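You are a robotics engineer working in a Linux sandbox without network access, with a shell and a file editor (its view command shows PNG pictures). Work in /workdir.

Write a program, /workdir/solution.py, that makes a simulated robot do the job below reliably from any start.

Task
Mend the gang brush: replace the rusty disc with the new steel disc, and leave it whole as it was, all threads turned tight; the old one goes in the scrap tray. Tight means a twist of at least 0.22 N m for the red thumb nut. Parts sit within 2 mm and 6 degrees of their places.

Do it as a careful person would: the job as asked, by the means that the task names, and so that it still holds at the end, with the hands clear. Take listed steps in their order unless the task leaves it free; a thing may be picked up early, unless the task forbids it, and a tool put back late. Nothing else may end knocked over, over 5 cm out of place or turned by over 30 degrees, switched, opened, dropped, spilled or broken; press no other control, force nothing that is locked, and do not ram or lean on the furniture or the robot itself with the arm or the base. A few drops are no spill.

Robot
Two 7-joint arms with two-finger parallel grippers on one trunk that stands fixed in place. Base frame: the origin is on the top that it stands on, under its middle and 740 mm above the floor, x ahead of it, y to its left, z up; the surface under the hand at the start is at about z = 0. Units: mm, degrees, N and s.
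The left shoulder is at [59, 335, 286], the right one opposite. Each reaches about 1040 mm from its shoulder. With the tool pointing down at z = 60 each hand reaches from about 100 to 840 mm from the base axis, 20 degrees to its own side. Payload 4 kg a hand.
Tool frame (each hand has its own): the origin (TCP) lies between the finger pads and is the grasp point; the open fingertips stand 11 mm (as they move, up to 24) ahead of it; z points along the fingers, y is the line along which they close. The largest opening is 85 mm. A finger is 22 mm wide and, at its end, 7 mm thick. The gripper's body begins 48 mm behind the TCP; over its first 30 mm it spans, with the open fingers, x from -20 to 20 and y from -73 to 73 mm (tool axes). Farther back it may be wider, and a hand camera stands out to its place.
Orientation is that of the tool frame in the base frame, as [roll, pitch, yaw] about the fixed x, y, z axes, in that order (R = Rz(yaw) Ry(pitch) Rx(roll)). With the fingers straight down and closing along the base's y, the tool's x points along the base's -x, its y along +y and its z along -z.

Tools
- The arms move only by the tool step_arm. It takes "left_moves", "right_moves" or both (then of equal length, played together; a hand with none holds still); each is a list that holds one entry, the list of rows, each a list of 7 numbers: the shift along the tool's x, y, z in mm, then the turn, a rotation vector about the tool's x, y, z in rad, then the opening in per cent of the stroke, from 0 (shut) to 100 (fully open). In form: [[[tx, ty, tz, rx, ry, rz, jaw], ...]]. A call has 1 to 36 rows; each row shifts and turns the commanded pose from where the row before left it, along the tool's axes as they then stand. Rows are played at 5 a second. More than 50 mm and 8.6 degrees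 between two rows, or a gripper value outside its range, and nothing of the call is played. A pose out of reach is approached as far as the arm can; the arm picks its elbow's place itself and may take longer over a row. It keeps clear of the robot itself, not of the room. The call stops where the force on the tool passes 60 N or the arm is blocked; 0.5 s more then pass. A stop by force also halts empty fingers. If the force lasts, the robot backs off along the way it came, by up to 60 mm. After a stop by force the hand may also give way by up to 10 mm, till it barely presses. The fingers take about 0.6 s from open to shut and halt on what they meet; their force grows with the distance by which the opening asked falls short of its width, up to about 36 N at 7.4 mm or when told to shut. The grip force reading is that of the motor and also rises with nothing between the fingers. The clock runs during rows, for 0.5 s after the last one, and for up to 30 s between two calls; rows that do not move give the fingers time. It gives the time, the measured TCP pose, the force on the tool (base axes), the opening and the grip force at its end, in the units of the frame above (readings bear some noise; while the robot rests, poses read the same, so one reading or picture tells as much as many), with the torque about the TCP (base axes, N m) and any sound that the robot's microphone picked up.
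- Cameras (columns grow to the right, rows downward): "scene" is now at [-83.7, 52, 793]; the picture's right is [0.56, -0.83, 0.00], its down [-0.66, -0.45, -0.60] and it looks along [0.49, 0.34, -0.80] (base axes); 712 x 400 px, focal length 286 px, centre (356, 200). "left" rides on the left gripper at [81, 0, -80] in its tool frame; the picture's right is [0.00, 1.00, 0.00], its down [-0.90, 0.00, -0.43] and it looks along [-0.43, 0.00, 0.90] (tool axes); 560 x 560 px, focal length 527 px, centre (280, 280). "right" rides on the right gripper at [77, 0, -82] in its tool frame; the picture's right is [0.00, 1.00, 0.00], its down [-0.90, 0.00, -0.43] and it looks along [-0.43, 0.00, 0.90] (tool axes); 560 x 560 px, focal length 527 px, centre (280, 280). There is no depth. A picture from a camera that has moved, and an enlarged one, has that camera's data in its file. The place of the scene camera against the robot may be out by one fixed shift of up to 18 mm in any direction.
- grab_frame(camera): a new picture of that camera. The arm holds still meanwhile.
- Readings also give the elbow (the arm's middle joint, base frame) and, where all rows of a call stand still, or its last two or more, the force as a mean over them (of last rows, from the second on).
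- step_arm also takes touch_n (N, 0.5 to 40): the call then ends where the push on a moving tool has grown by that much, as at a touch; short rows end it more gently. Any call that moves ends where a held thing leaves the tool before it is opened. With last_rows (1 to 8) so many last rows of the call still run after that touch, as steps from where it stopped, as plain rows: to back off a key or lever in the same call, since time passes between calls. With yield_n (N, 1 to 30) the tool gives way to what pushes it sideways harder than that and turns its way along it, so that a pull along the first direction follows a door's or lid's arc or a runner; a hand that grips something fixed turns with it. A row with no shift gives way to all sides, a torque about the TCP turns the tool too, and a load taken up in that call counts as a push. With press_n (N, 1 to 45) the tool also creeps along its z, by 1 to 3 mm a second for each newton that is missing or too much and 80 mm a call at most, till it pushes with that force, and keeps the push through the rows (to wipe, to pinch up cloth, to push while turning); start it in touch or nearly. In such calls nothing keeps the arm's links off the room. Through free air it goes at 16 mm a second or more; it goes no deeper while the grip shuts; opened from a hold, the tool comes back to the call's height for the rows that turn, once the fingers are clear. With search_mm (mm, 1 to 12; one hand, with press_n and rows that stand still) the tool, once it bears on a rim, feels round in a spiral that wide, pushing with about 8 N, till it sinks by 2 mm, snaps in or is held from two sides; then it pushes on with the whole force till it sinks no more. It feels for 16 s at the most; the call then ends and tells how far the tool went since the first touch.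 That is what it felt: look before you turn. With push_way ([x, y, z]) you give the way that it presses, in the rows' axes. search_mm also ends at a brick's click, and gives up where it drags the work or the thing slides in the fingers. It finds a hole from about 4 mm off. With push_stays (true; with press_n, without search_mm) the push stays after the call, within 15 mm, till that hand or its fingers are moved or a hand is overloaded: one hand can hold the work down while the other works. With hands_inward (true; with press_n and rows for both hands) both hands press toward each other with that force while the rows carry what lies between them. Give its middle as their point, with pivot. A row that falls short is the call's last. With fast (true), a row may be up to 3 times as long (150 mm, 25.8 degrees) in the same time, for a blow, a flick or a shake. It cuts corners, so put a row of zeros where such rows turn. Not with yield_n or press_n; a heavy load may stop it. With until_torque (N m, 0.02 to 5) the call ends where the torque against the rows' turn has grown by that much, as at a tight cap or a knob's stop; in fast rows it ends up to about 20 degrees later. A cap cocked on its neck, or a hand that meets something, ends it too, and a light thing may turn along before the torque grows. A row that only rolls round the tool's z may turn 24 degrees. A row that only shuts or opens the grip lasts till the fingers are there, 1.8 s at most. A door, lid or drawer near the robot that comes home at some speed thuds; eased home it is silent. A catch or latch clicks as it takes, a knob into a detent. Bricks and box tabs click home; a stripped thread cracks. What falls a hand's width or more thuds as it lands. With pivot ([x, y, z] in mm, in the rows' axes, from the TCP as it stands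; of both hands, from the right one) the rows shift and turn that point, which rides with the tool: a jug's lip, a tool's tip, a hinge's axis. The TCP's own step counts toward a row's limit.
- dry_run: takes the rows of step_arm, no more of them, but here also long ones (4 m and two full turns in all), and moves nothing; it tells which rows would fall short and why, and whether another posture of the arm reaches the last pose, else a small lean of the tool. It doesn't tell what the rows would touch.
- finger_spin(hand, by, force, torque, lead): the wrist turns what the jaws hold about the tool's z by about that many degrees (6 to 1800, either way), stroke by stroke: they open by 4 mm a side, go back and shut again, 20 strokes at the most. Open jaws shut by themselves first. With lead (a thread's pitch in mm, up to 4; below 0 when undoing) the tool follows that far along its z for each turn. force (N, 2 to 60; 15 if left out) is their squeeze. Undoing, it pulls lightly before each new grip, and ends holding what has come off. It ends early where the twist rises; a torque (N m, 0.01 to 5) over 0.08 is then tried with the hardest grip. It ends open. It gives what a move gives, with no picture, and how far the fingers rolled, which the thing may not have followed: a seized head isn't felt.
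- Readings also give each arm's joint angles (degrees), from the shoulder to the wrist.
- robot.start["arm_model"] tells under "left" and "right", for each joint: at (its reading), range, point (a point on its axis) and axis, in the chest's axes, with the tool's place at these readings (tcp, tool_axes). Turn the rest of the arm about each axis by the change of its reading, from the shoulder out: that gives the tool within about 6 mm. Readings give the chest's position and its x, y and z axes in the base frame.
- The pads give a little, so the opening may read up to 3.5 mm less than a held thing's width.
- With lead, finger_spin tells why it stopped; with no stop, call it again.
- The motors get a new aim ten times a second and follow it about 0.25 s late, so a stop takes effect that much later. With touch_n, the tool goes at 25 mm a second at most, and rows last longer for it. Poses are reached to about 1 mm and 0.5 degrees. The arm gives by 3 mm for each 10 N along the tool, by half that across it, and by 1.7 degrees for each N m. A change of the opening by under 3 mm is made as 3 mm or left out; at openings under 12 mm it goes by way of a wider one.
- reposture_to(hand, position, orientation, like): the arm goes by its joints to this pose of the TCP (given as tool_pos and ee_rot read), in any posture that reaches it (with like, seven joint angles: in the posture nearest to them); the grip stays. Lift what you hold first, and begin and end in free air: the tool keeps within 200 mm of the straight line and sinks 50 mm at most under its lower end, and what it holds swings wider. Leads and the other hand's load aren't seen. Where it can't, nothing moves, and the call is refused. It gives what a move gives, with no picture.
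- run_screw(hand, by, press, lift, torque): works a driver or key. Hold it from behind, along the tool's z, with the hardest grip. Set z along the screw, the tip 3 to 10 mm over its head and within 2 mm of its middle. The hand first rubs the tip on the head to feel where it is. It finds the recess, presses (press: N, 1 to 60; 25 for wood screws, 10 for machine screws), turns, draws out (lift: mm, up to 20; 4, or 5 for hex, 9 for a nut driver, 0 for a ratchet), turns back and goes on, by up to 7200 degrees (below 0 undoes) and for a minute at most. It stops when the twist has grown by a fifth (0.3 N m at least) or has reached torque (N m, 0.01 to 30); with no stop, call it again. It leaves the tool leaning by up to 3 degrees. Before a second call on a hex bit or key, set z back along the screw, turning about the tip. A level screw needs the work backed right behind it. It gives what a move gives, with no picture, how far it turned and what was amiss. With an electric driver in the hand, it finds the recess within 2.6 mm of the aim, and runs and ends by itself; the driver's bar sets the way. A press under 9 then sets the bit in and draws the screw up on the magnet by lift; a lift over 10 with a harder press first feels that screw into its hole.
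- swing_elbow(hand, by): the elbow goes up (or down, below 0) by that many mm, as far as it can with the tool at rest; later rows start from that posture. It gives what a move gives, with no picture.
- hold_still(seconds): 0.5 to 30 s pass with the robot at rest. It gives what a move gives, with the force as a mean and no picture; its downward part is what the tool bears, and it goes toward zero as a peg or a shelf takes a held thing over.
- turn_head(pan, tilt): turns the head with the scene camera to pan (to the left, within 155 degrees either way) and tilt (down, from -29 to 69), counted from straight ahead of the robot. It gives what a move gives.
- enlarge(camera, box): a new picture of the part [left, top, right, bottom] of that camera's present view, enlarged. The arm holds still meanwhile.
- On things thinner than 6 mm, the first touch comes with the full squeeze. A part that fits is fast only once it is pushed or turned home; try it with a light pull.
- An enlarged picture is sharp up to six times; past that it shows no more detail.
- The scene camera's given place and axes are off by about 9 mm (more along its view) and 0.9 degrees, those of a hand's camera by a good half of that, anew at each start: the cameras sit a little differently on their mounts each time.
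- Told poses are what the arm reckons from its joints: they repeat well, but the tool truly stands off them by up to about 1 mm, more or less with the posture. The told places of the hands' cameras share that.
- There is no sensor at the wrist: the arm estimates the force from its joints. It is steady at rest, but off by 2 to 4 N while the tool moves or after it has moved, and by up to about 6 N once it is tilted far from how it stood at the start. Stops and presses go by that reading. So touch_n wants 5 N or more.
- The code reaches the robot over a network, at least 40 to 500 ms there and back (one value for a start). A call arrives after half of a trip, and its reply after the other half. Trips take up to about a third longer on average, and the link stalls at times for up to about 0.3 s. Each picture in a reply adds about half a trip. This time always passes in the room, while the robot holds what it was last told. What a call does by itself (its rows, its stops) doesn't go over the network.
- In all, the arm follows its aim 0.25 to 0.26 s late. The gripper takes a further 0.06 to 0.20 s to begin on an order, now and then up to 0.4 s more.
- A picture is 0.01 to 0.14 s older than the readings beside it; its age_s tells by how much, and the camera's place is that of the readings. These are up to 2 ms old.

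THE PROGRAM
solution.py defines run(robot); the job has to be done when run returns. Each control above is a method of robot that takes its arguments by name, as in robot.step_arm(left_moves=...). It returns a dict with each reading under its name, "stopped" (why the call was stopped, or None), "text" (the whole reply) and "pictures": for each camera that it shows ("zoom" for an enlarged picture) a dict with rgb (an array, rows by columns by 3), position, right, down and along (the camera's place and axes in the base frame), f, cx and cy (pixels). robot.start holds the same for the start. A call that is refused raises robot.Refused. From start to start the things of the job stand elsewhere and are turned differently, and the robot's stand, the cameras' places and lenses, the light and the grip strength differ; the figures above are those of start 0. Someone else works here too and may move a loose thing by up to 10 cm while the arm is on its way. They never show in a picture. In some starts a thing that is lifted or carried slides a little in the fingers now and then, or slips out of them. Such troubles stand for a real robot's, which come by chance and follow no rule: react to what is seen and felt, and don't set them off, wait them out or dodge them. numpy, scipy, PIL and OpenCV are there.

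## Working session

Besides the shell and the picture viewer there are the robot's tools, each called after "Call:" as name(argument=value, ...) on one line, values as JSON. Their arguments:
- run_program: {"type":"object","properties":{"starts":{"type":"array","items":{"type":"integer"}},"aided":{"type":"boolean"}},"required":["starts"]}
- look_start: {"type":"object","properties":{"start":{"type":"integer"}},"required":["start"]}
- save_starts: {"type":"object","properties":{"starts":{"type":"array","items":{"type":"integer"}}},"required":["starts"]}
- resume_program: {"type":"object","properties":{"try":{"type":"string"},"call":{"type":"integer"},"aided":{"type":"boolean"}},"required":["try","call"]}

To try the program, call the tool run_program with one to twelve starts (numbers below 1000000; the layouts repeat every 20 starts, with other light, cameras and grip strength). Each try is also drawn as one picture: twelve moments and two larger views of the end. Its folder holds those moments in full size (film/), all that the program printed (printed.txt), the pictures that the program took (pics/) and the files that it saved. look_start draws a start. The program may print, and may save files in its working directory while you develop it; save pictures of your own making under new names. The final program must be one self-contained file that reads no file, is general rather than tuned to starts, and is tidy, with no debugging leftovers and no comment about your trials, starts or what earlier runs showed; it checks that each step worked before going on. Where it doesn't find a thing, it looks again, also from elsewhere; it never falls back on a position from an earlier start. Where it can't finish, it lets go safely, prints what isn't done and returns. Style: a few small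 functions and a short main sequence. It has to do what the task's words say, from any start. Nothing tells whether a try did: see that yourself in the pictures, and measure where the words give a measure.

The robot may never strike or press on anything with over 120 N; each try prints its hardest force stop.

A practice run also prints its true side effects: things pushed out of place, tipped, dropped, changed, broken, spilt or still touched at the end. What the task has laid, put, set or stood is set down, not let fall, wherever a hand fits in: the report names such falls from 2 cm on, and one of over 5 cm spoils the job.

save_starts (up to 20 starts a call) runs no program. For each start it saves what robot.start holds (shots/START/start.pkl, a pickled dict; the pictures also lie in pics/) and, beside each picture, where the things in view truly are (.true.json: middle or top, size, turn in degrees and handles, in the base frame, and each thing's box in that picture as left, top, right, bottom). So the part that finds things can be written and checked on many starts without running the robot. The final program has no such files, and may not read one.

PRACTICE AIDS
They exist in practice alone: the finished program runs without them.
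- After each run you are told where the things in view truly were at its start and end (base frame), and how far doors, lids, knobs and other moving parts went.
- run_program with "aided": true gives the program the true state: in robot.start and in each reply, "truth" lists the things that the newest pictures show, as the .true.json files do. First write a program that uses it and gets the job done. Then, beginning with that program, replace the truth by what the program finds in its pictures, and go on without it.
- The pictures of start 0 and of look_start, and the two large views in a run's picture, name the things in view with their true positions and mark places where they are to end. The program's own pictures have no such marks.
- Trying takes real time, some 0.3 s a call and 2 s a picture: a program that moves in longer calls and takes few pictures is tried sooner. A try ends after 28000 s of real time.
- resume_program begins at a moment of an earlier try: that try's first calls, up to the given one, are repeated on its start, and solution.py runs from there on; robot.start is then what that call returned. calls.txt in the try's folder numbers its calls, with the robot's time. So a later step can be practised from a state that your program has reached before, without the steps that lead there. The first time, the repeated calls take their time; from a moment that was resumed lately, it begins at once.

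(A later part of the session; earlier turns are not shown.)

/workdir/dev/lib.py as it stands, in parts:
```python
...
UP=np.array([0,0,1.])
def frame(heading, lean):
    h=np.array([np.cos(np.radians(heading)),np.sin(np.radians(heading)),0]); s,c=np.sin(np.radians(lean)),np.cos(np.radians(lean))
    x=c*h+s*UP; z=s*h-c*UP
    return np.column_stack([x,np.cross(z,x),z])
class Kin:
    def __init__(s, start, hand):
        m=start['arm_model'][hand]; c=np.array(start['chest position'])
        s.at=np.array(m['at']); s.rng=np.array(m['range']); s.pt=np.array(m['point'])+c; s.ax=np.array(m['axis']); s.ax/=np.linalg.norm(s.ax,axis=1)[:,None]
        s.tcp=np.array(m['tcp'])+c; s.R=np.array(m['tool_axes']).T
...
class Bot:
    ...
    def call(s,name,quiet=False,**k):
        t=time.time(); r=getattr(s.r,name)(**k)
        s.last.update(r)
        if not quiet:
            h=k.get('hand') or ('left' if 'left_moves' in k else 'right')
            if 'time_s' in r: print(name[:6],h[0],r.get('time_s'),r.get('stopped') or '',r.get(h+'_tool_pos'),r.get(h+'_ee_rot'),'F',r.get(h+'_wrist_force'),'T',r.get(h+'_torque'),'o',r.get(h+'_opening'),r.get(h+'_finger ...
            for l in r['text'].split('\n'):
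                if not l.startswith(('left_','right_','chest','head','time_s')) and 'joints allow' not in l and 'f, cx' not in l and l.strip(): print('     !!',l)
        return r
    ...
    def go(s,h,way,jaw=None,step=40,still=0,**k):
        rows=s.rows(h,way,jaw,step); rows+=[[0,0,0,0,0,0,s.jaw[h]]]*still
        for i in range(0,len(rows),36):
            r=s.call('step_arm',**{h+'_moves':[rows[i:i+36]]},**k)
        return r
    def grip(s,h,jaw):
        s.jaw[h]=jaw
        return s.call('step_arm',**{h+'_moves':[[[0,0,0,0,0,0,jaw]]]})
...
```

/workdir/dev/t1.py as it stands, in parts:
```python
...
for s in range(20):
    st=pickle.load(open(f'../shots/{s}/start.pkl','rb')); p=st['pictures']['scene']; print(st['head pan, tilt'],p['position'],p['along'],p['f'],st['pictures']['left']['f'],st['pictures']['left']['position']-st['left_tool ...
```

```bash
cd /workdir; d=$(ls -d runs/* | tail -1); cat $d/printed.txt; ls $d/pics
```

```text
hold_s r 16.8  [183.6, 282.7, 139.8] [-179.7, -0.1, 29.9] F [0.5, 1.4, 0.7] T [-0.23, 0.05, 0.02] o 51.1 0.2 0.8s
step_a r 20.2  [183.5, 283.0, 140.8] [179.9, 0.0, -79.8] F [0.5, 0.0, -0.7] T [0.1, 0.27, 0.1] o 44.0 0.0 2.7s
step_a r 21.7  [183.7, 283.0, 141.0] [179.9, 0.1, -79.8] F [0.5, 0.0, -0.2] T [0.1, 0.19, 0.17] o 34.1 31.2 2.8s
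step_a r 25.0  [183.6, 282.5, 141.7] [179.8, 0.1, 100.4] F [0.2, 0.6, -0.7] T [-0.06, 0.23, -0.03] o 34.1 31.4 7.6s
step_a r 26.2  [183.6, 282.5, 141.7] [179.8, 0.1, 100.3] F [0.0, 2.6, -8.6] T [-0.1, 0.12, -0.01] o 34.1 31.2 2.6s
     !! taken
[([184.0, 283.0, 123.0], 45.0, 0)]
step_a r 33.1  [183.7, 282.2, 141.7] [-179.9, 0.0, -79.9] F [-0.2, 0.1, 0.0] T [-0.01, 0.09, 0.25] o 33.5 31.7 3.8s
step_a r 36.0  [183.4, 283.0, 142.2] [179.7, -0.1, 100.6] F [-3.4, 2.1, -2.0] T [0.15, -0.1, 0.28] o 33.5 32.0 6.8s
step_a r 37.2  [183.4, 283.1, 142.2] [179.9, 0.0, 100.6] F [-3.0, 3.9, -6.2] T [0.2, -0.06, 0.24] o 33.5 31.8 3.0s
step_a r 43.5  [183.7, 282.9, 142.7] [-179.9, 0.0, -79.8] F [-0.5, 1.1, 1.2] T [0.05, 0.35, 0.09] o 33.5 32.4 2.8s
step_a r 46.4  [183.6, 283.1, 143.2] [179.8, 0.0, 100.4] F [-2.2, 2.9, -3.1] T [-0.09, 0.41, 0.0] o 33.5 31.5 6.2s
step_a r 47.6  [183.6, 283.1, 143.2] [179.8, -0.1, 100.5] F [-2.1, 4.0, -6.6] T [-0.01, 0.24, 0.01] o 33.5 31.4 2.1s
step_a r 54.0  [183.5, 282.5, 143.5] [-179.9, 0.1, -79.9] F [-0.2, 0.5, 0.7] T [-0.09, -0.16, 0.09] o 33.5 31.6 3.2s
step_a r 56.9  [183.3, 283.1, 144.0] [179.8, 0.1, 100.4] F [-3.3, 1.6, -1.6] T [0.23, -0.13, 0.12] o 33.5 31.9 5.2s
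step_a r 58.1  [183.3, 283.1, 144.0] [179.8, 0.0, 100.7] F [-3.0, 3.4, -5.5] T [0.16, 0.03, 0.14] o 33.5 32.1 2.4s
     !! taken
[([184.0, 283.0, 125.0], -132.0, 0)]
step_a r 64.2  [183.4, 282.5, 143.9] [-179.9, 0.0, -79.9] F [-0.2, 0.0, 0.5] T [-0.12, 0.08, 0.05] o 33.5 31.9 2.1s
step_a r 67.1  [183.3, 282.9, 144.5] [179.7, 0.0, 100.4] F [-4.1, 1.9, -2.5] T [0.13, -0.19, 0.03] o 33.5 32.5 4.8s
step_a r 68.4  [183.3, 282.9, 144.5] [179.6, 0.0, 100.4] F [-4.0, 3.3, -6.8] T [0.18, -0.25, 0.04] o 33.5 32.2 2.2s
step_a r 74.6  [183.5, 282.5, 144.7] [-179.9, 0.1, -79.7] F [-1.6, 0.8, 1.1] T [0.03, -0.12, 0.17] o 33.5 31.3 1.9s
step_a r 77.6  [183.2, 283.0, 145.4] [179.8, 0.0, 100.5] F [-3.5, 2.3, -0.9] T [0.23, -0.16, -0.02] o 33.5 31.2 6.1s
step_a r 78.8  [183.3, 283.0, 145.4] [179.9, 0.0, 100.5] F [-3.1, 3.5, -4.9] T [0.28, -0.1, -0.04] o 33.5 31.1 2.1s
step_a r 85.4  [183.6, 282.5, 145.0] [179.9, 0.1, -79.9] F [-0.2, 0.8, 2.0] T [0.04, 0.13, 0.12] o 33.5 32.0 2.4s
step_a r 88.3  [183.2, 282.9, 145.8] [179.8, 0.0, 100.6] F [-2.7, 2.0, -3.0] T [0.13, -0.13, 0.1] o 33.2 31.5 6.0s
step_a r 89.5  [183.3, 283.0, 145.8] [179.9, 0.1, 100.6] F [-2.3, 3.9, -7.2] T [0.12, -0.1, 0.12] o 33.2 31.3 2.2s
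     !! taken
[([184.0, 283.0, 127.0], 52.0, 0)]
step_a r 95.9  [183.8, 282.6, 146.5] [-179.9, -0.1, -79.9] F [-1.8, -0.3, -0.2] T [0.16, -0.07, 0.16] o 33.2 31.9 1.2s
step_a r 98.8  [183.6, 282.9, 146.9] [179.8, -0.1, 100.6] F [-2.3, 2.7, -2.5] T [-0.06, 0.25, 0.14] o 33.2 31.6 6.0s
step_a r 100.0  [183.6, 282.9, 146.9] [180.0, -0.2, 100.6] F [-1.9, 4.8, -6.8] T [-0.02, 0.27, 0.15] o 33.2 32.0 1.6s
step_a r 106.3  [183.7, 283.4, 147.5] [179.9, 0.0, -79.7] F [-0.7, 2.9, -0.3] T [-0.15, 0.07, 0.19] o 33.2 31.1 2.0s
step_a r 109.2  [183.5, 282.2, 148.0] [179.7, 0.1, 100.4] F [-3.0, -2.9, -1.1] T [-0.21, -0.24, 0.02] o 33.2 31.7 4.8s
step_a r 110.4  [183.5, 282.2, 148.1] [179.6, 0.2, 100.5] F [-3.0, -1.6, -5.4] T [-0.14, -0.32, 0.04] o 33.2 31.8 2.7s
step_a r 116.9  [183.7, 282.3, 147.9] [-180.0, 0.0, -79.8] F [-2.1, -1.8, 1.4] T [0.0, -0.2, 0.19] o 32.9 31.2 2.2s
step_a r 119.8  [183.5, 283.1, 148.4] [179.9, -0.3, 100.7] F [-2.2, 1.6, -1.5] T [0.09, 0.15, 0.23] o 32.9 32.3 4.4s
step_a r 121.0  [183.5, 283.1, 148.5] [180.0, -0.4, 100.7] F [-1.9, 3.5, -5.9] T [0.14, 0.19, 0.23] o 32.9 31.3 1.6s
     !! taken
[([184.0, 283.0, 129.0], -126.0, 0)]
step_a r 127.7  [183.7, 282.3, 148.9] [179.9, -0.1, -79.7] F [-0.9, -1.0, 0.5] T [0.04, 0.06, 0.06] o 32.9 31.3 1.4s
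step_a r 130.7  [183.5, 283.4, 149.4] [179.9, -0.2, 100.7] F [-3.5, 2.0, -1.2] T [0.19, 0.03, -0.1] o 32.9 31.6 5.1s
step_a r 131.9  [183.5, 283.4, 149.4] [179.9, -0.3, 100.8] F [-3.0, 3.7, -5.9] T [0.24, -0.06, -0.07] o 32.9 32.0 2.0s
step_a r 138.6  [183.4, 283.2, 150.3] [180.0, 0.1, -79.9] F [-1.5, 3.0, 2.2] T [0.07, -0.05, 0.18] o 32.9 31.3 2.0s
step_a r 141.5  [183.9, 282.8, 150.9] [-179.7, 0.1, 100.5] F [-2.8, -2.0, -0.3] T [0.06, -0.18, 0.08] o 32.9 31.3 5.7s
step_a r 142.7  [184.4, 282.8, 153.0] [-179.9, 0.2, 100.1] F [-0.3, -0.3, -0.2] T [0.05, -0.01, 0.0] o 32.9 31.1 1.9s
     !! taken
[([184.0, 283.0, 133.0], -125.0, 0)]
014_right.json
014_right.png
038_right.json
038_right.png
062_right.json
062_right.png
086_right.json
086_right.png
102_right.json
102_right.png
```

```bash
cd /workdir/dev; sed -i "s/and l.strip(): print/and l.strip() and l!='taken': print/" lib.py; cat > e3.py <<'E'
def run(robot):
    b=Bot(robot); h='right'; b.showq=True
    b.call('hold_still',seconds=0.5,quiet=True)
    c=np.array([183.6,282.8,0]); b.jaw[h]=0
    def pic():
        t=b.call('grab_frame',camera=h); print([(x['name'],x['centre'],x['tilt']) for x in t['truth'] if 'nut' in x['name'] or 'disc' in x['name']])
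    b.go(h,[(c+[0,0,175],None)]); pic()
    b.go(h,[((235,195,175),frame(60,0)),((235,195,45),None)])
    b.go(h,[((235,195,20),None)],step=5,touch_n=6)
    b.grip(h,60); pic()
    b.go(h,[((235,195,190),None)],jaw=100)
    R=frame(70,35)
    b.go(h,[(c+[0,0,200],R)]); pic()
    b.go(h,[(c+[0,0,150],R)]); pic()
    b.call('enlarge',camera=h,box=[140,200,420,480])
    b.go(h,[(c+[-50,-120,100],frame(70,60))]); pic()
    b.call('enlarge',camera=h,box=[180,180,380,380])
    b.go(h,[(c+[0,0,170],R)]); 
E
cat lib.py e3.py > ../solution.py
```

```text
(no output)
```

Call:
resume_program(try="runs/005_start1", call=76, aided=true)

```text
start 1: the program ran to its end; ended at 163 s after 17 calls; force stops 0; side effects: none; picture: runs/006_start1/film.png
truly, at the start (base frame, mm): steel disc middle [138.0, 165.0, 6.0], turned 139.0 degrees; brass disc middle [184.0, 283.0, 82.0], turned -135.0 degrees; steel disc middle [184.0, 283.0, 106.0], turned -135.0 degrees; red thumb nut middle [184.0, 283.0, 122.0], turned -135.0 degrees; rusty disc middle [184.0, 283.0, 58.0], turned -135.0 degrees; scrap top [290.0, 460.0, 4.0], turned -135.0 degrees; leaflet middle [389.0, 60.0, 133.0], turned -119.0 degrees; scrap tray middle [290.0, 460.0, 15.0], turned -135.0 degrees; brass impeller middle [559.0, 559.0, 9.0], turned -135.0 degrees; seal carton middle [474.0, 643.0, 10.0], turned -51.0 degrees
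truly, at the end (base frame, mm): steel disc middle [138.0, 165.0, 6.0], turned 139.0 degrees; brass disc middle [184.0, 283.0, 82.0], turned -135.0 degrees; steel disc middle [184.0, 283.0, 106.0], turned -135.0 degrees; red thumb nut middle [184.0, 283.0, 130.0], turned 67.0 degrees; rusty disc middle [184.0, 283.0, 58.0], turned -135.0 degrees; scrap top [290.0, 460.0, 4.0], turned -135.0 degrees; scrap tray middle [290.0, 460.0, 15.0], turned -135.0 degrees; leaflet middle [389.0, 60.0, 133.0], turned -119.0 degrees
 0.12] o 0.0 26.0 q [101.5, 57.0, 63.8, 60.2, -48.9, 86.8, -103.1] 2.1s
     !! stopped in row 4 (right hand): the held thing left the tool; the commanded pose is now the measured one
step_a r 149.1 stopped in row 36 (right hand): the force on the tool changed by as much as was asked; the commanded pose now lies on the row's line, as far along as the tool got [234.1, 197.7, 24.1] [-179.8, -0.1, -52.9] F [0.1, 0.6, 1.6] T [-0.16, 0.06, 0.11] o 0.0 26.0 q [101.0, 63.1, 58.0, 83.9, -56.5, 64.9, -85.4] 8.2s
     !! stopped in row 36 (right hand): the force on the tool changed by as much as was asked; the commanded pose now lies on the row's line, as far along as the tool got
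step_a r 150.5  [234.2, 198.0, 24.1] [-179.7, -0.1, -52.9] F [0.8, 0.5, 1.0] T [-0.18, 0.2, 0.23] o 51.1 0.0 q [101.0, 63.1, 58.0, 83.9, -56.5, 64.8, -85.4] 1.3s
[('steel disc', [138.0, 165.0, 6.0], 0), ('brass disc', [184.0, 283.0, 82.0], 0), ('steel disc', [184.0, 283.0, 106.0], 0), ('red thumb nut', [184.0, 283.0, 130.0], 0), ('rusty disc', [184.0, 283.0, 58.0], 0)]
step_a r 152.4  [235.1, 195.0, 190.8] [-179.7, 0.0, -52.9] F [-0.3, 0.6, 0.3] T [-0.03, 0.22, 0.15] o 85.2 0.0 q [102.5, 50.5, 65.9, 75.0, -45.3, 81.6, -92.5] 1.9s
step_a r 156.2  [182.6, 282.9, 199.7] [179.7, -34.9, 70.3] F [-0.3, -0.8, -1.7] T [0.33, -0.05, 0.2] o 85.2 0.1 q [99.6, 30.8, 25.9, 100.4, -21.7, 17.8, 7.9] 3.7s
[('steel disc', [138.0, 165.0, 6.0], 0), ('brass disc', [184.0, 283.0, 82.0], 0), ('steel disc', [184.0, 283.0, 106.0], 0), ('red thumb nut', [184.0, 283.0, 130.0], 0), ('rusty disc', [184.0, 283.0, 58.0], 0)]
step_a r 157.4  [184.3, 282.4, 149.7] [-179.7, -35.1, 69.7] F [-2.4, 0.0, 1.1] T [-0.11, -0.09, 0.07] o 85.2 0.1 q [94.2, 34.8, 18.5, 103.7, -24.1, 9.0, 10.4] 1.0s
[('steel disc', [138.0, 165.0, 6.0], 0), ('brass disc', [184.0, 283.0, 82.0], 0), ('steel disc', [184.0, 283.0, 106.0], 0), ('red thumb nut', [184.0, 283.0, 130.0], 0), ('rusty disc', [184.0, 283.0, 58.0], 0)]
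step_a r 160.1  [133.6, 162.7, 100.6] [-180.0, -60.1, 70.0] F [-1.1, 1.2, 1.5] T [0.04, 0.18, -0.09] o 85.2 0.1 q [91.9, 49.6, -2.6, 145.0, -22.2, -74.2, -4.1] 2.3s
[('steel disc', [138.0, 165.0, 6.0], 0), ('brass disc', [184.0, 283.0, 82.0], 0), ('steel disc', [184.0, 283.0, 106.0], 0), ('red thumb nut', [184.0, 283.0, 130.0], 0), ('rusty disc', [184.0, 283.0, 58.0], 0)]
step_a r 162.6  [183.6, 283.4, 168.7] [179.9, -34.7, 70.4] F [-2.4, 1.0, 0.4] T [0.01, -0.2, 0.08] o 85.2 0.2 q [98.2, 33.6, 24.4, 102.1, -29.5, 13.7, 15.4] 2.4s
```

```bash
cd /workdir; d=$(ls -d runs/* | tail -1); ls $d/pics; cat > dev/mont.py <<'E'
import sys,cv2,glob,numpy as np
# mont.py out cols size files...
out,cols,size=sys.argv[1],int(sys.argv[2]),int(sys.argv[3]); ims=[]
for f in sys.argv[4:]:
    im=cv2.imread(f); s=size/max(im.shape[:2]); im=cv2.resize(im,None,fx=s,fy=s,interpolation=cv2.INTER_AREA)
    t=np.zeros((size,size,3),np.uint8); t[:im.shape[0],:im.shape[1]]=im[:size,:size]
    cv2.putText(t,f.split('/')[-1][:-4],(3,14),0,0.45,(0,255,255),1); ims.append(t)
while len(ims)%cols: ims.append(np.zeros_like(ims[0]))
cv2.imwrite(out,np.vstack([np.hstack(ims[i:i+cols]) for i in range(0,len(ims),cols)]))
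E
python3 dev/mont.py /tmp/m.png 3 480 $(ls $d/pics/*.png | tail -7)
```

```text
102_right.json
102_right.png
107_right.json
107_right.png
110_right.json
110_right.png
113_right.json
113_right.png
114_zoom.json
114_zoom.png
116_right.json
116_right.png
117_zoom.json
117_zoom.png
```

View /tmp/m.png

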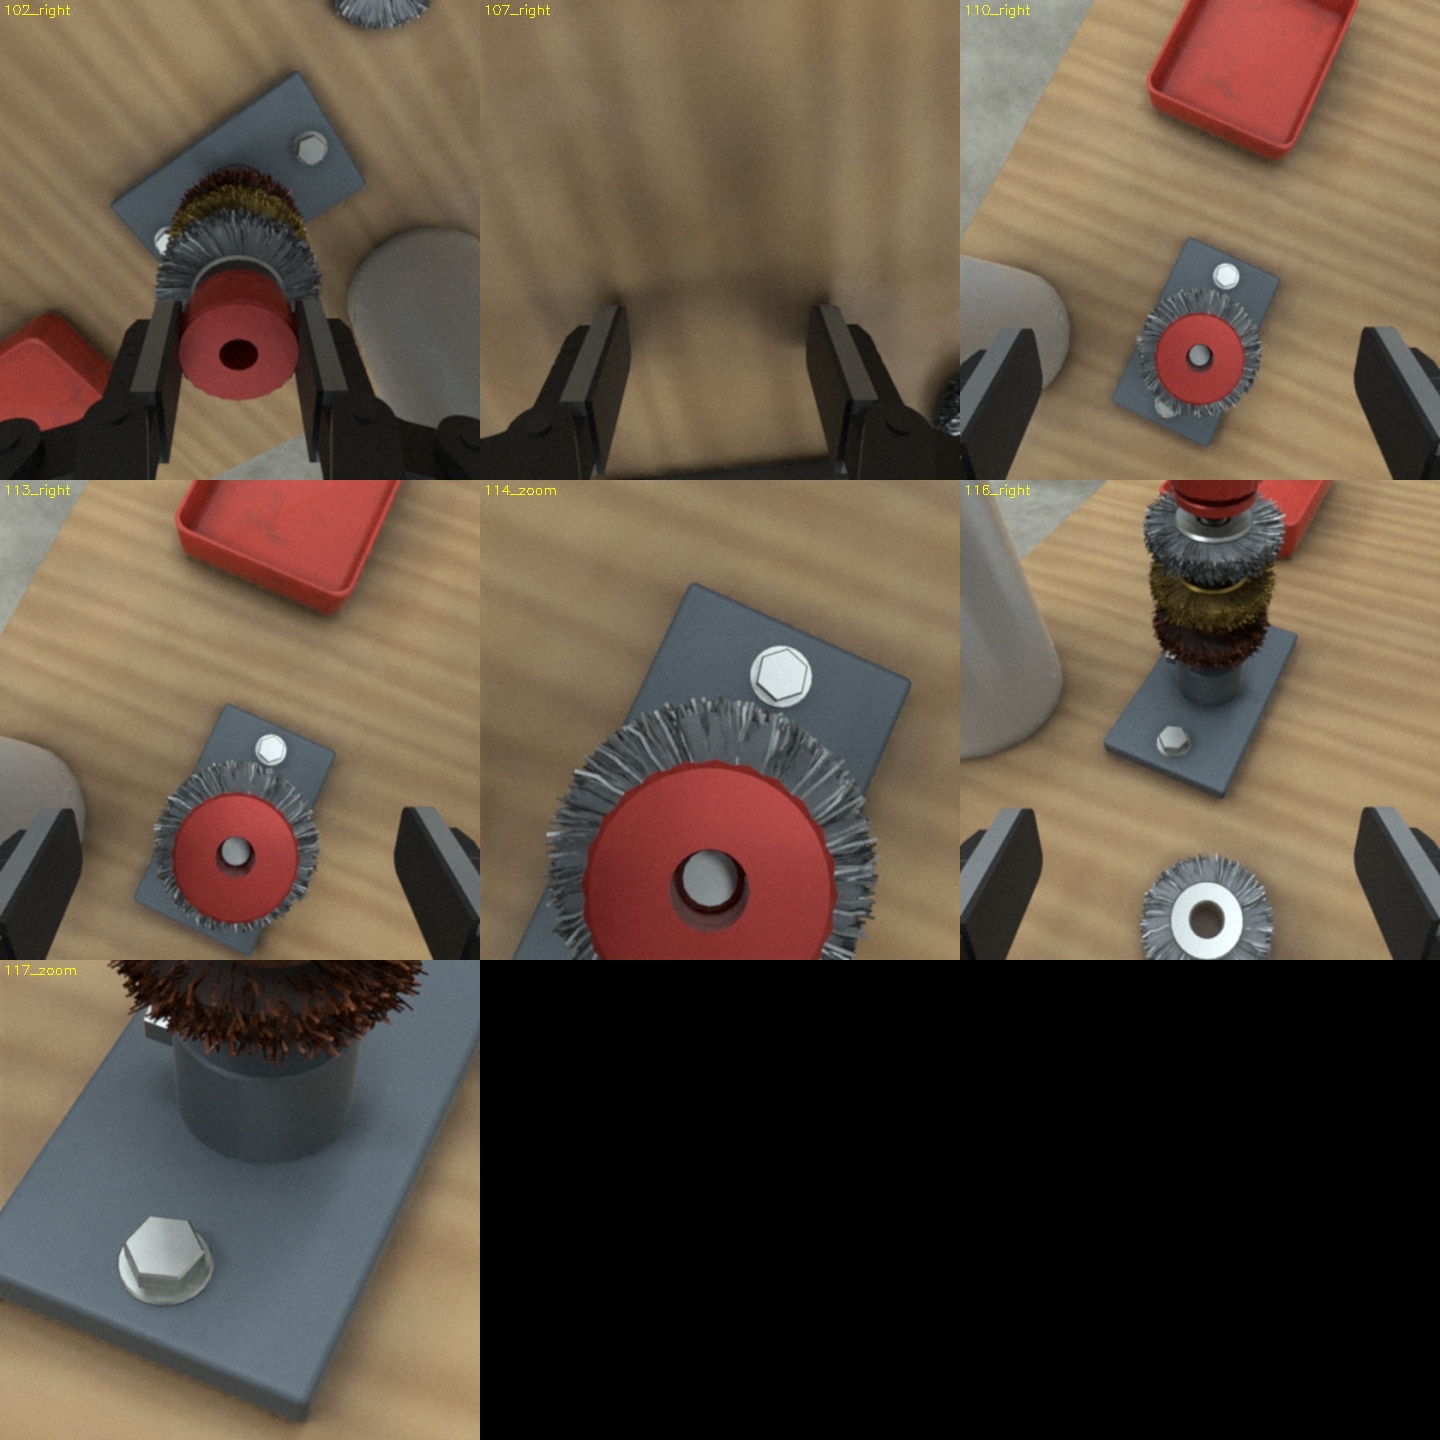

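```bash
cd /workdir; head -c 1500 runs/006_start1/printed.txt; echo; tail -22 runs/006_start1/calls.txt; tail -8 runs/005_start1/calls.txt; wc -l runs/005_start1/calls.txt
```

```text
step_a r 139.5  [183.7, 282.4, 151.9] [179.9, -1.1, -79.8] F [0.9, 11.0, -16.4] T [-0.17, 0.08, 0.21] o 32.9 31.7 q [101.8, 62.1, 66.5, 56.4, -53.4, 88.8, -131.7] 2.2s
[('steel disc', [138.0, 165.0, 6.0], 0), ('brass disc', [184.0, 283.0, 82.0], 0), ('steel disc', [184.0, 283.0, 106.0], 0), ('red thumb nut', [184.0, 283.0, 130.0], 0), ('rusty disc', [184.0, 283.0, 58.0], 0)]
step_a r 140.9 stopped in row 4 (right hand): the held thing left the tool; the commanded pose is now the measured one [195.2, 266.0, 179.6] [-179.8, 0.1, -52.8] F [-1.4, 0.5, 0.1] T [-0.09, -0.02, 0.12] o 0.0 26.0 q [101.5, 57.0, 63.8, 60.2, -48.9, 86.8, -103.1] 2.1s
     !! stopped in row 4 (right hand): the held thing left the tool; the commanded pose is now the measured one
step_a r 149.1 stopped in row 36 (right hand): the force on the tool changed by as much as was asked; the commanded pose now lies on the row's line, as far along as the tool got [234.1, 197.7, 24.1] [-179.8, -0.1, -52.9] F [0.1, 0.6, 1.6] T [-0.16, 0.06, 0.11] o 0.0 26.0 q [101.0, 63.1, 58.0, 83.9, -56.5, 64.9, -85.4] 8.2s
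     !! stopped in row 36 (right hand): the force on the tool changed by as much as was asked; the commanded pose now lies on the row's line, as far along as the tool got
step_a r 150.5  [234.2, 198.0, 24.1] [-179.7, -0.1, -52.9] F [0.8, 0.5, 1.0] T [-0.18, 0.2, 0.23] o 51.1 0.0 q [101.0, 63.1, 58.0, 83.9, -56.5, 64.8, -85.4] 1.3s
[('steel disc', [138.0, 165.0, 6.0], 0), ('brass disc', [184.0, 283.0, 82.0], 0), (
72 130.7 s step_arm
73 131.9 s step_arm
74 132.7 s step_arm
75 134.1 s step_arm
76 137.1 s step_arm
77 138.2 s hold_still
78 139.5 s step_arm
79 139.6 s grab_frame
80 140.9 s step_arm
81 149.1 s step_arm
82 150.5 s step_arm
83 150.6 s grab_frame
84 152.4 s step_arm
85 156.2 s step_arm
86 156.3 s grab_frame
87 157.4 s step_arm
88 157.5 s grab_frame
89 157.7 s enlarge
90 160.1 s step_arm
91 160.2 s grab_frame
92 160.3 s enlarge
93 162.6 s step_arm
73 131.9 s step_arm
74 132.7 s step_arm
75 134.1 s step_arm
76 137.1 s step_arm
77 138.6 s step_arm
78 141.5 s step_arm
79 142.7 s step_arm
80 142.8 s grab_frame
80 runs/005_start1/calls.txt
```

```bash
cd /workdir/dev; cat >> lib.py <<'E'
def tip(w):
    s=(w/2-5)/57.15
    return 11+13/14*57.15*(np.sqrt(1-s*s)-np.cos(np.radians(41)))
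def grasp(base,heading,lean,w,clear=2.5):
    """TCP for a part whose underside's middle is at base."""
    R=frame(heading,lean); h=np.array([np.cos(np.radians(heading)),np.sin(np.radians(heading)),0])
    corner=np.array(base,float)+clear*UP-2*h
    return corner-R@[-11,0,tip(w)],R
E
cat > e4.py <<'E'
def run(robot):
    b=Bot(robot); h='right'
    b.call('hold_still',seconds=0.5,quiet=True)
    c=np.array([183.6,282.8,0]); b.jaw[h]=0
    def pic(name=None):
        t=b.call('grab_frame',camera=h)
        if name: print([(x['centre'],x['tilt']) for x in t['truth'] if name in x['name']])
    b.go(h,[(c+[0,0,175],None)]); pic('nut')
    b.go(h,[((265,275,175),frame(80,0)),((265,275,40),None)])
    b.go(h,[((265,275,20),None)],step=5,touch_n=6)
    b.grip(h,60); pic('nut')
    b.go(h,[((265,275,190),None)],jaw=100)
    spots=[(235,195),(200,125),(70,190),(90,120),(290,460)]
    for i,(z,w,name) in enumerate([(100,54,'steel'),(88,28,'spacer'),(76,54,'brass'),(64,28,'spacer'),(52,54,'rusty')]):
        p,R=grasp(c+[0,0,z],80,40,w)
        hi=np.r_[p[:2],175]
        b.go(h,[(hi,R)],jaw=(w+22)/.85); pic()
        b.go(h,[(p,None)]); pic()
        b.grip(h,0)
        b.go(h,[(hi,None)],step=15); pic(name)
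        s,R=grasp((*spots[i],4 if i==4 else 0),80,40,w)
        b.go(h,[(np.r_[s[:2],175],None),(s+[0,0,8],None)])
        b.go(h,[(s-[0,0,8],None)],step=4,touch_n=6); print('  expected',s)
        b.grip(h,(w+16)/.85); pic(name)
        b.go(h,[(s+[0,0,60],None)]); pic()
        b.go(h,[(np.r_[s[:2],175],None)])
    b.go(h,[(hi,None)],jaw=100); pic()
    b.go(h,[(c+[-50,-120,140],frame(70,60))]); pic()
    b.call('enlarge',camera=h,box=[180,0,380,200])
    b.go(h,[(hi,R)])
E
cat lib.py e4.py > ../solution.py
```

```text
(no output)
```

Call:
resume_program(try="runs/005_start1", call=80, aided=true)

```text
start 1: the program ran to its end; ended at 242 s after 86 calls; force stops 0; side effects: none; picture: runs/007_start1/film.png
truly, at the start (base frame, mm): steel disc middle [138.0, 165.0, 6.0], turned 139.0 degrees; brass disc middle [184.0, 283.0, 82.0], turned -135.0 degrees; steel disc middle [184.0, 283.0, 106.0], turned -135.0 degrees; red thumb nut middle [184.0, 283.0, 122.0], turned -135.0 degrees; rusty disc middle [184.0, 283.0, 58.0], turned -135.0 degrees; scrap top [290.0, 460.0, 4.0], turned -135.0 degrees; leaflet middle [389.0, 60.0, 133.0], turned -119.0 degrees; scrap tray middle [290.0, 460.0, 15.0], turned -135.0 degrees; brass impeller middle [559.0, 559.0, 9.0], turned -135.0 degrees; seal carton middle [474.0, 643.0, 10.0], turned -51.0 degrees
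truly, at the end (base frame, mm): steel disc middle [138.0, 165.0, 6.0], turned 139.0 degrees; black spacer middle [90.0, 120.0, 6.0], turned -135.0 degrees; brass disc middle [70.0, 191.0, 6.0], turned -134.0 degrees; black spacer middle [198.0, 155.0, 6.0], turned -111.0 degrees; steel disc middle [271.0, 196.0, 6.0], turned -126.0 degrees; red thumb nut middle [270.0, 279.0, 10.0], turned -145.0 degrees; rusty disc middle [290.0, 460.0, 10.0], turned -134.0 degrees; scrap top [290.0, 460.0, 4.0], turned -135.0 degrees; scrap tray middle [290.0, 460.0, 15.0], turned -135.0 degrees; leaflet middle [389.0, 60.0, 133.0], turned -119.0 degrees
truly, parts that move: brown mailer right inner wall turns from 90 (shut) to 0 (open) degrees: 0 at the start, 0 to 0 on the way, 0 at the end; brown mailer right wall top turns from 90 (shut) to 0 (open) degrees: 0 at the start, 0 to 0 on the way, 0 at the end
.1 1.9s
     !! hardest press of base, trunk or arm so far: 63 N
     !! stops so far: 8
step_a r 224.8  [183.1, 276.5, 77.1] [-179.8, -40.0, 79.9] F [-0.9, 0.5, -0.1] T [-0.01, 0.05, 0.08] o 54.9 31.5 2.8s
     !! hardest press of base, trunk or arm so far: 63 N
     !! stops so far: 8
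step_a r 226.8  [182.5, 277.3, 175.0] [-179.9, -39.9, 79.9] F [-1.2, 0.2, -0.5] T [0.17, 0.09, -0.07] o 54.9 32.0 3.6s
     !! hardest press of base, trunk or arm so far: 63 N
     !! stops so far: 8
[([184.0, 283.0, 156.0], 1)]
step_a r 229.8  [288.9, 453.0, 37.0] [-179.9, -40.0, 80.0] F [-1.5, 0.4, 0.4] T [0.0, -0.03, 0.01] o 54.9 31.5 5.7s
     !! hardest press of base, trunk or arm so far: 63 N
     !! stops so far: 8
step_a r 231.5 stopped in row 5 (right hand): the force on the tool changed by as much as was asked; the commanded pose now lies on the row's line, as far along as the tool got [289.1, 453.8, 29.4] [-179.8, -40.0, 79.9] F [-1.5, -0.5, 2.0] T [-0.02, 0.02, 0.03] o 54.9 31.5 2.9s
     !! hardest press of base, trunk or arm so far: 63 N
     !! stops so far: 8
     !! stopped in row 5 (right hand): the force on the tool changed by as much as was asked; the commanded pose now lies on the row's line, as far along as the tool got
  expected [288.89 453.71  28.84]
step_a r 232.5  [289.1, 453.8, 29.3] [-179.8, -39.9, 79.9] F [-1.7, -0.3, 1.2] T [-0.02, 0.01, 0.01] o 69.8 0.0 1.5s
     !! hardest press of base, trunk or arm so far: 63 N
     !! stops so far: 8
[([290.0, 460.0, 10.0], 0)]
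step_a r 233.8  [288.4, 452.9, 88.7] [-179.8, -39.9, 79.9] F [-1.8, -0.6, 0.0] T [0.21, -0.04, -0.02] o 69.8 0.1 1.6s
     !! hardest press of base, trunk or arm so far: 63 N
     !! stops so far: 8
step_a r 235.2  [287.9, 453.6, 175.0] [-179.8, -39.9, 80.0] F [-1.2, -0.8, -2.0] T [0.23, -0.11, 0.08] o 69.8 0.0 1.6s
     !! hardest press of base, trunk or arm so far: 63 N
     !! stops so far: 8
step_a r 237.0  [183.8, 276.6, 176.0] [-179.9, -40.1, 79.9] F [-1.4, 0.7, -0.3] T [0.09, -0.03, -0.15] o 85.2 0.1 2.1s
     !! hardest press of base, trunk or arm so far: 63 N
     !! stops so far: 8
step_a r 239.2  [133.5, 163.1, 140.4] [179.8, -59.7, 70.4] F [-2.0, 0.3, 0.7] T [-0.11, -0.13, -0.06] o 85.2 0.0 2.4s
     !! hardest press of base, trunk or arm so far: 63 N
     !! stops so far: 8
step_a r 242.2  [181.4, 276.0, 174.0] [179.8, -40.1, 79.8] F [-2.4, -0.8, 0.8] T [0.16, -0.09, 0.18] o 85.2 0.1 2.8s
     !! hardest press of base, trunk or arm so far: 63 N
     !! stops so far: 8
```

```bash
cd /workdir; d=$(ls -d runs/* | tail -1); grep -v '!! stopped' $d/printed.txt | sed 's/the force on the tool changed.*tool got/TOUCH/' | head -45; python3 dev/mont.py /tmp/m.png 5 320 $(ls $d/pics/*.png | tail -30)
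```

```text
step_a r 144.8  [183.1, 282.7, 175.7] [-179.9, 0.2, 100.1] F [0.0, 1.1, -1.4] T [-0.1, 0.11, 0.29] o 32.9 31.3 1.1s
[([183.0, 283.0, 156.0], 0)]
step_a r 147.0  [271.9, 275.9, 46.2] [-178.6, -0.5, 79.8] F [8.0, 0.3, 10.6] T [0.04, 1.17, 0.26] o 32.9 31.1 3.9s
step_a r 148.4 stopped in row 4 (right hand): TOUCH [273.1, 275.9, 39.9] [-177.9, -0.8, 79.7] F [0.5, 0.3, -1.6] T [-0.03, 0.11, 0.05] o 32.9 31.6 3.2s
step_a r 149.6  [273.4, 275.7, 40.4] [-177.8, -0.8, 79.7] F [1.0, -0.5, 0.3] T [-0.02, 0.23, 0.01] o 50.8 0.0 3.2s
[([270.0, 279.0, 10.0], 0)]
step_a r 151.2  [263.8, 275.3, 190.8] [-177.7, -0.9, 79.7] F [0.5, 1.4, -0.6] T [-0.14, 0.2, 0.15] o 84.9 0.1 2.3s
step_a r 153.2  [182.6, 276.8, 173.9] [179.6, -39.9, 79.9] F [0.2, 0.0, 1.1] T [-0.04, 0.24, 0.38] o 76.0 0.0 1.3s
step_a r 154.4  [181.6, 276.4, 124.8] [179.7, -39.9, 80.0] F [-0.9, -0.6, 1.6] T [0.08, 0.11, 0.09] o 76.0 0.0 0.8s
step_a r 160.2  [177.0, 276.8, 125.6] [-179.9, -39.8, 80.2] F [-5.2, 0.6, 0.1] T [0.28, 0.0, 0.14] o 23.9 31.8 8.7s
step_a r 161.8  [187.6, 275.8, 174.7] [179.8, -39.8, 80.0] F [-2.7, -0.1, -1.8] T [0.25, -0.2, -0.26] o 12.1 31.7 4.0s
[([138.0, 165.0, 6.0], 0), ([189.0, 284.0, 165.0], 90)]
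step_a r 163.5 stopped in row 5 (right hand): the arm was blocked (upper arm on something outside); the commanded pose is now the measured one [231.3, 194.2, 173.1] [179.0, -39.9, 80.5] F [-1.2, 0.5, -1.0] T [0.16, -0.17, -0.14] o 12.1 32.0 4.5s
     !! the right upper arm leant on something, up to 53 N
     !! hardest press of base, trunk or arm so far: 47 N
     !! stops so far: 1
step_a r 167.7 stopped in row 19 (right hand): the arm was blocked (upper arm on something outside); the commanded pose is now the measured one [231.1, 191.8, 107.2] [177.9, -39.6, 81.4] F [-0.8, -0.5, -3.2] T [0.13, -0.1, 0.02] o 12.1 31.9 12.4s
     !! the right upper arm leant on something, up to 54 N
     !! hardest press of base, trunk or arm so far: 49 N
     !! stops so far: 2
step_a r 169.1  [228.9, 192.2, 92.9] [178.0, -39.8, 81.6] F [-0.7, -0.1, -1.0] T [0.18, -0.02, 0.04] o 12.1 31.2 4.7s
     !! the right upper arm leant on something, up to 31 N
     !! hardest press of base, trunk or arm so far: 49 N
     !! stops so far: 2
  expected [233.89 188.71  24.84]
step_a r 171.3  [225.1, 194.5, 94.7] [178.1, -40.3, 82.4] F [-0.6, 0.1, -0.1] T [0.1, -0.06, 0.2] o 70.7 0.2 5.2s
     !! the right upper arm leant on something, up to 31 N
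     !! hardest press of base, trunk or arm so far: 49 N
     !! stops so far: 2
[([138.0, 165.0, 6.0], 0), ([271.0, 196.0, 6.0], 0)]
step_a r 172.5 stopped in row 1 (right hand): the arm was blocked (upper arm on something outside); the commanded pose is now the measured one [225.5, 194.5, 95.0] [176.3, -40.9, 84.8] F [-1.6, -0.4, 0.5] T [0.09, 0.0, 0.0] o 70.7 0.1 1.2s
     !! the right upper arm leant on something, up to 65 N
     !! hardest press of base, trunk or arm so far: 63 N
     !! stops so far: 3
step_a r 173.7 stopped in row 2 (right hand): the arm was blocked; the commanded pose is now the measured one [221.9, 194.6, 105.2] [176.6, -40.8, 84.9] F [-1.0, 0.7, 0.4] T [-0.01, 0.09, -0.06] o 70.7 0.1 1.1s
     !! the right upper arm leant on something, up to 24 N
     !! hardest press of base, trunk or arm so far: 63 N
     !! stops so far: 4
step_a r 175.7  [183.1, 274.0, 174.6] [-179.7, -39.9, 79.9] F [-1.0, 0.6, 0.2] T [-0.03, -0.11, 0.19] o 49.6 0.1 1.8s
     !! hardest press of base, trunk or arm so far: 63 N
     !! stops so far: 4
step_a r 177.6  [181.4, 274.0, 116.0] [-179.7, -39.9, 79.9] F [-2.1, -0.4, 0.0] T [0.31, -0.04, 0.15] o 49.6 0.1 1.9s
     !! hardest press of base, trunk or arm so far: 63 N
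     !! stops so far: 4
step_a r 179.0  [181.9, 274.4, 116.2] [-179.8, -40.0, 79.9] F [-0.3, 1.3, -0.3] T [0.18, -0.09, -0.02] o 23.6 31.5 1.9s
```

View /tmp/m.png

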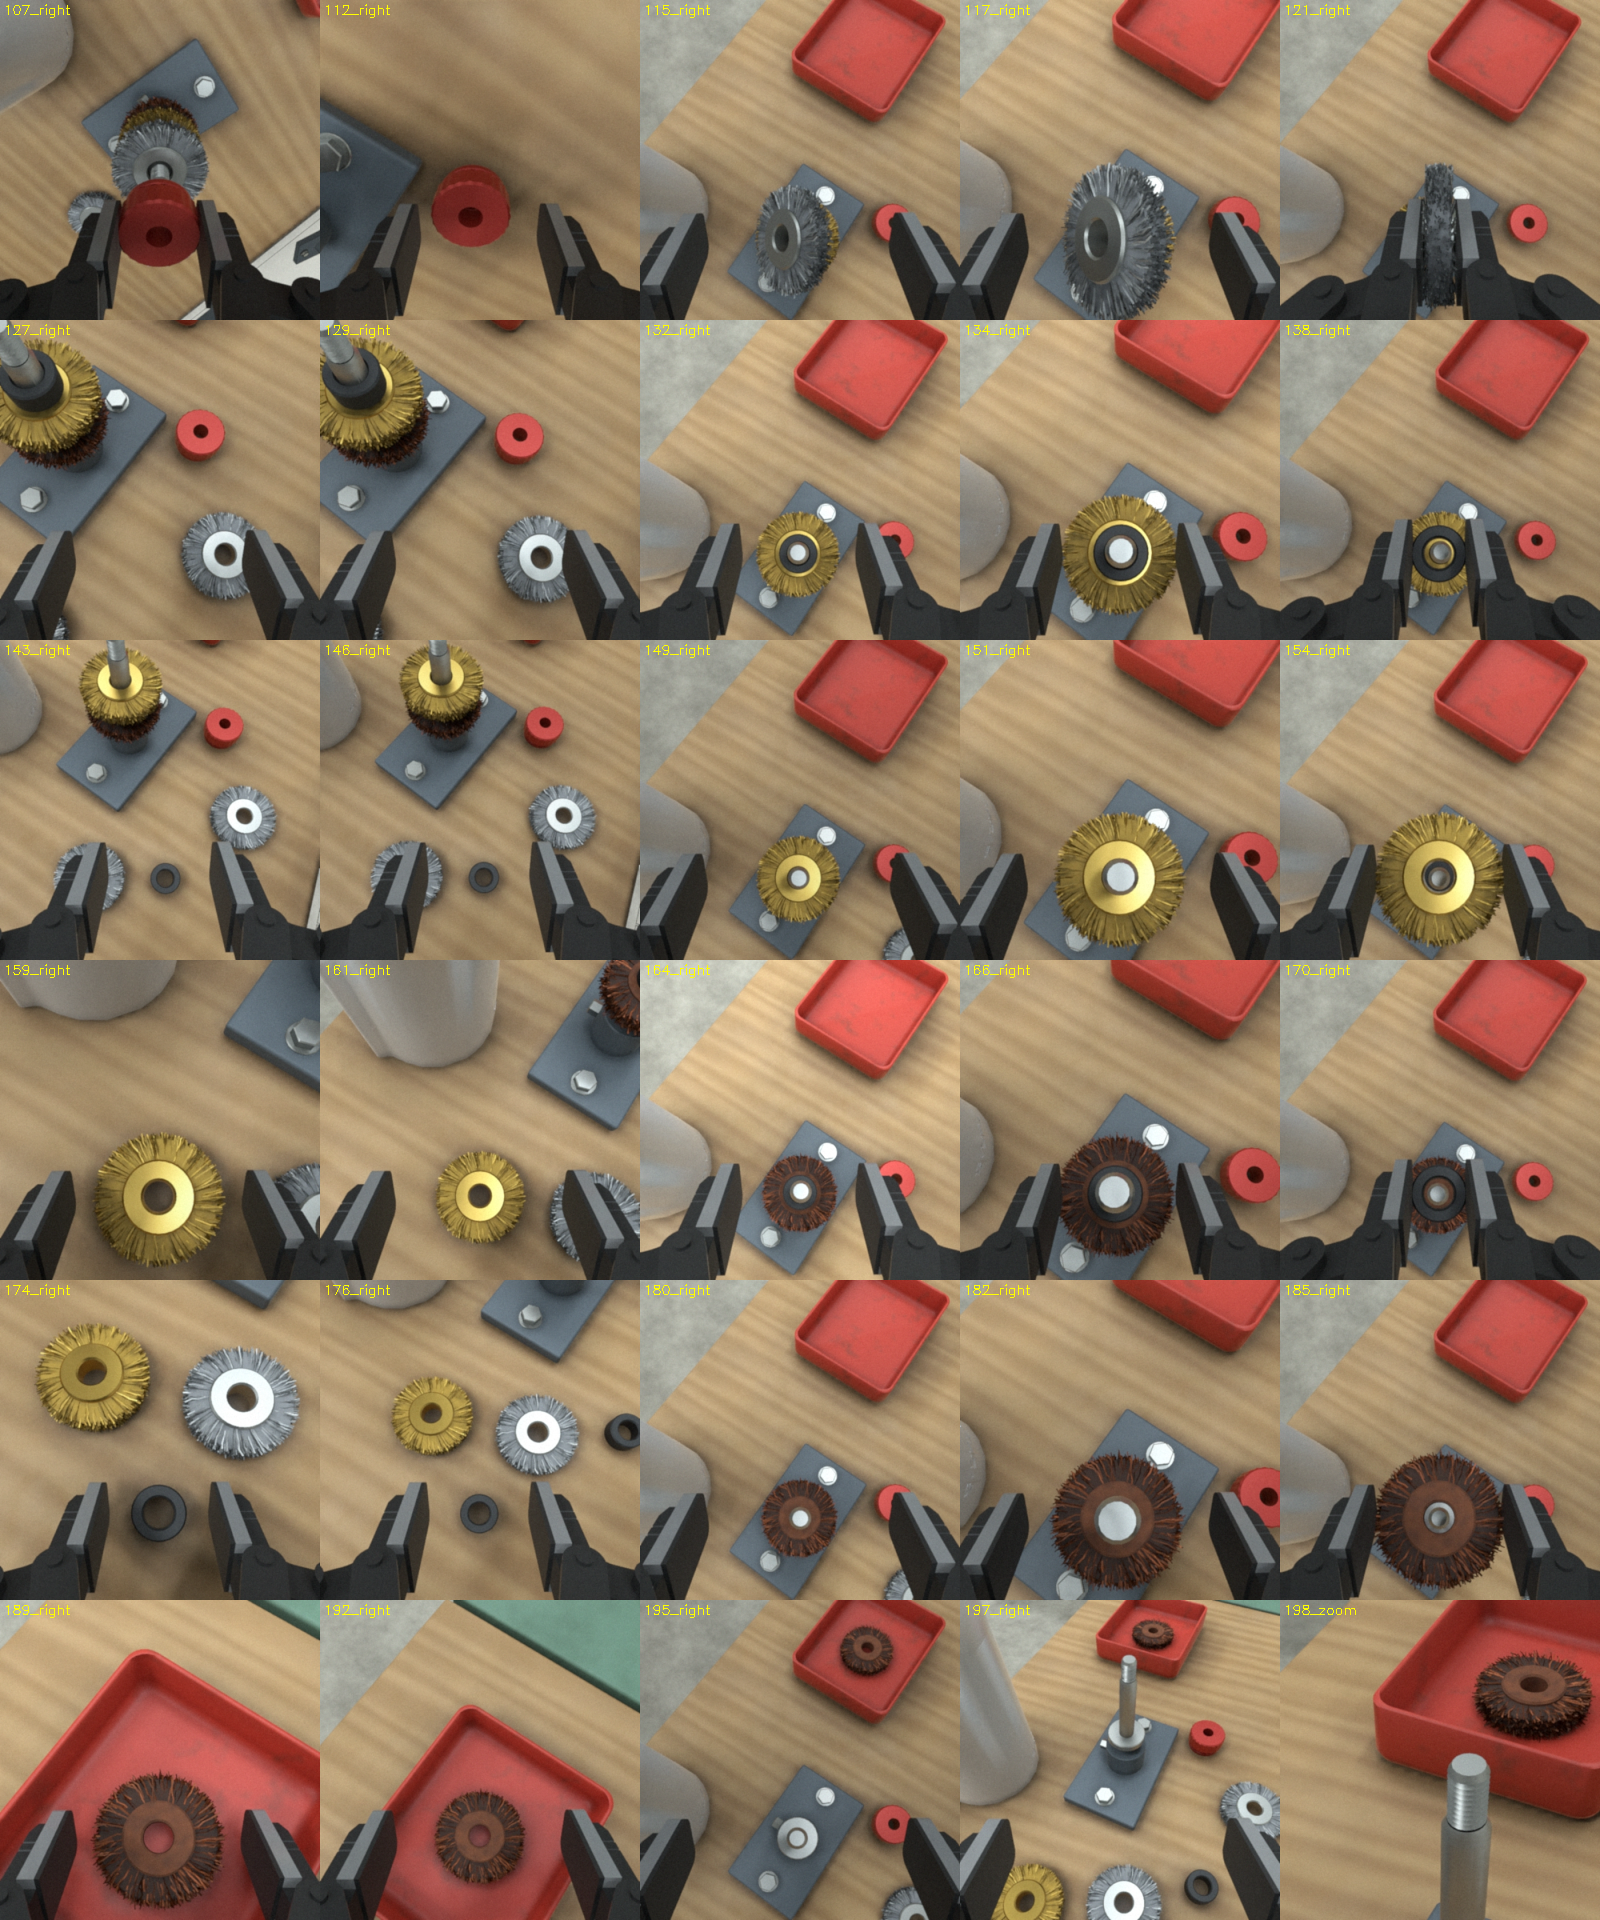

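```bash
cd /workdir/dev; cat > t2.py <<'E'
from lib import *
import pickle,cv2
def ortho(p,u0,u1,v0,v1,z,res):
    u,v=np.meshgrid(np.arange(u0,u1,res),np.arange(v1,v0,-res))
    P=np.stack([(u-v)*.7071,(u+v)*.7071,np.full(u.shape,z)],-1)-p['position']
    d=P@p['along']; x=p['cx']+p['f']*(P@p['right'])/d; y=p['cy']+p['f']*(P@p['down'])/d
    return cv2.remap(p['rgb'],(x-.5).astype('f4'),(y-.5).astype('f4'),cv2.INTER_LINEAR)
out=[]
for s in (0,1,10,17):
    st=pickle.load(open(f'../shots/{s}/start.pkl','rb'))
    o=ortho(st['pictures']['scene'],-200,1200,-600,400,0,2)[...,::-1].copy()
    for u in range(-200,1200,200): cv2.putText(o,str(u),((u+200)//2,12),0,.4,(0,255,255)); o[:,(u+200)//2]=(0,255,255)
    for v in range(-400,400,200): cv2.putText(o,str(v),(0,(400-v)//2),0,.4,(0,255,255)); o[(400-v)//2]=(0,255,255)
    out.append(o)
cv2.imwrite('/tmp/m.png',np.vstack([np.hstack(out[:2]),np.hstack(out[2:])]))
rows=[]
for s in range(0,20):
    st=pickle.load(open(f'../shots/{s}/start.pkl','rb'))
    rows.append(np.hstack([np.hstack([st['pictures'][h]['rgb'][330:470,:110],st['pictures'][h]['rgb'][330:470,450:]]) for h in('left','right')]))
cv2.imwrite('/tmp/m2.png',np.vstack([np.hstack(rows[i:i+4]) for i in range(0,20,4)])[...,::-1])
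E
python3 t2.py
```

```text
(no output)
```

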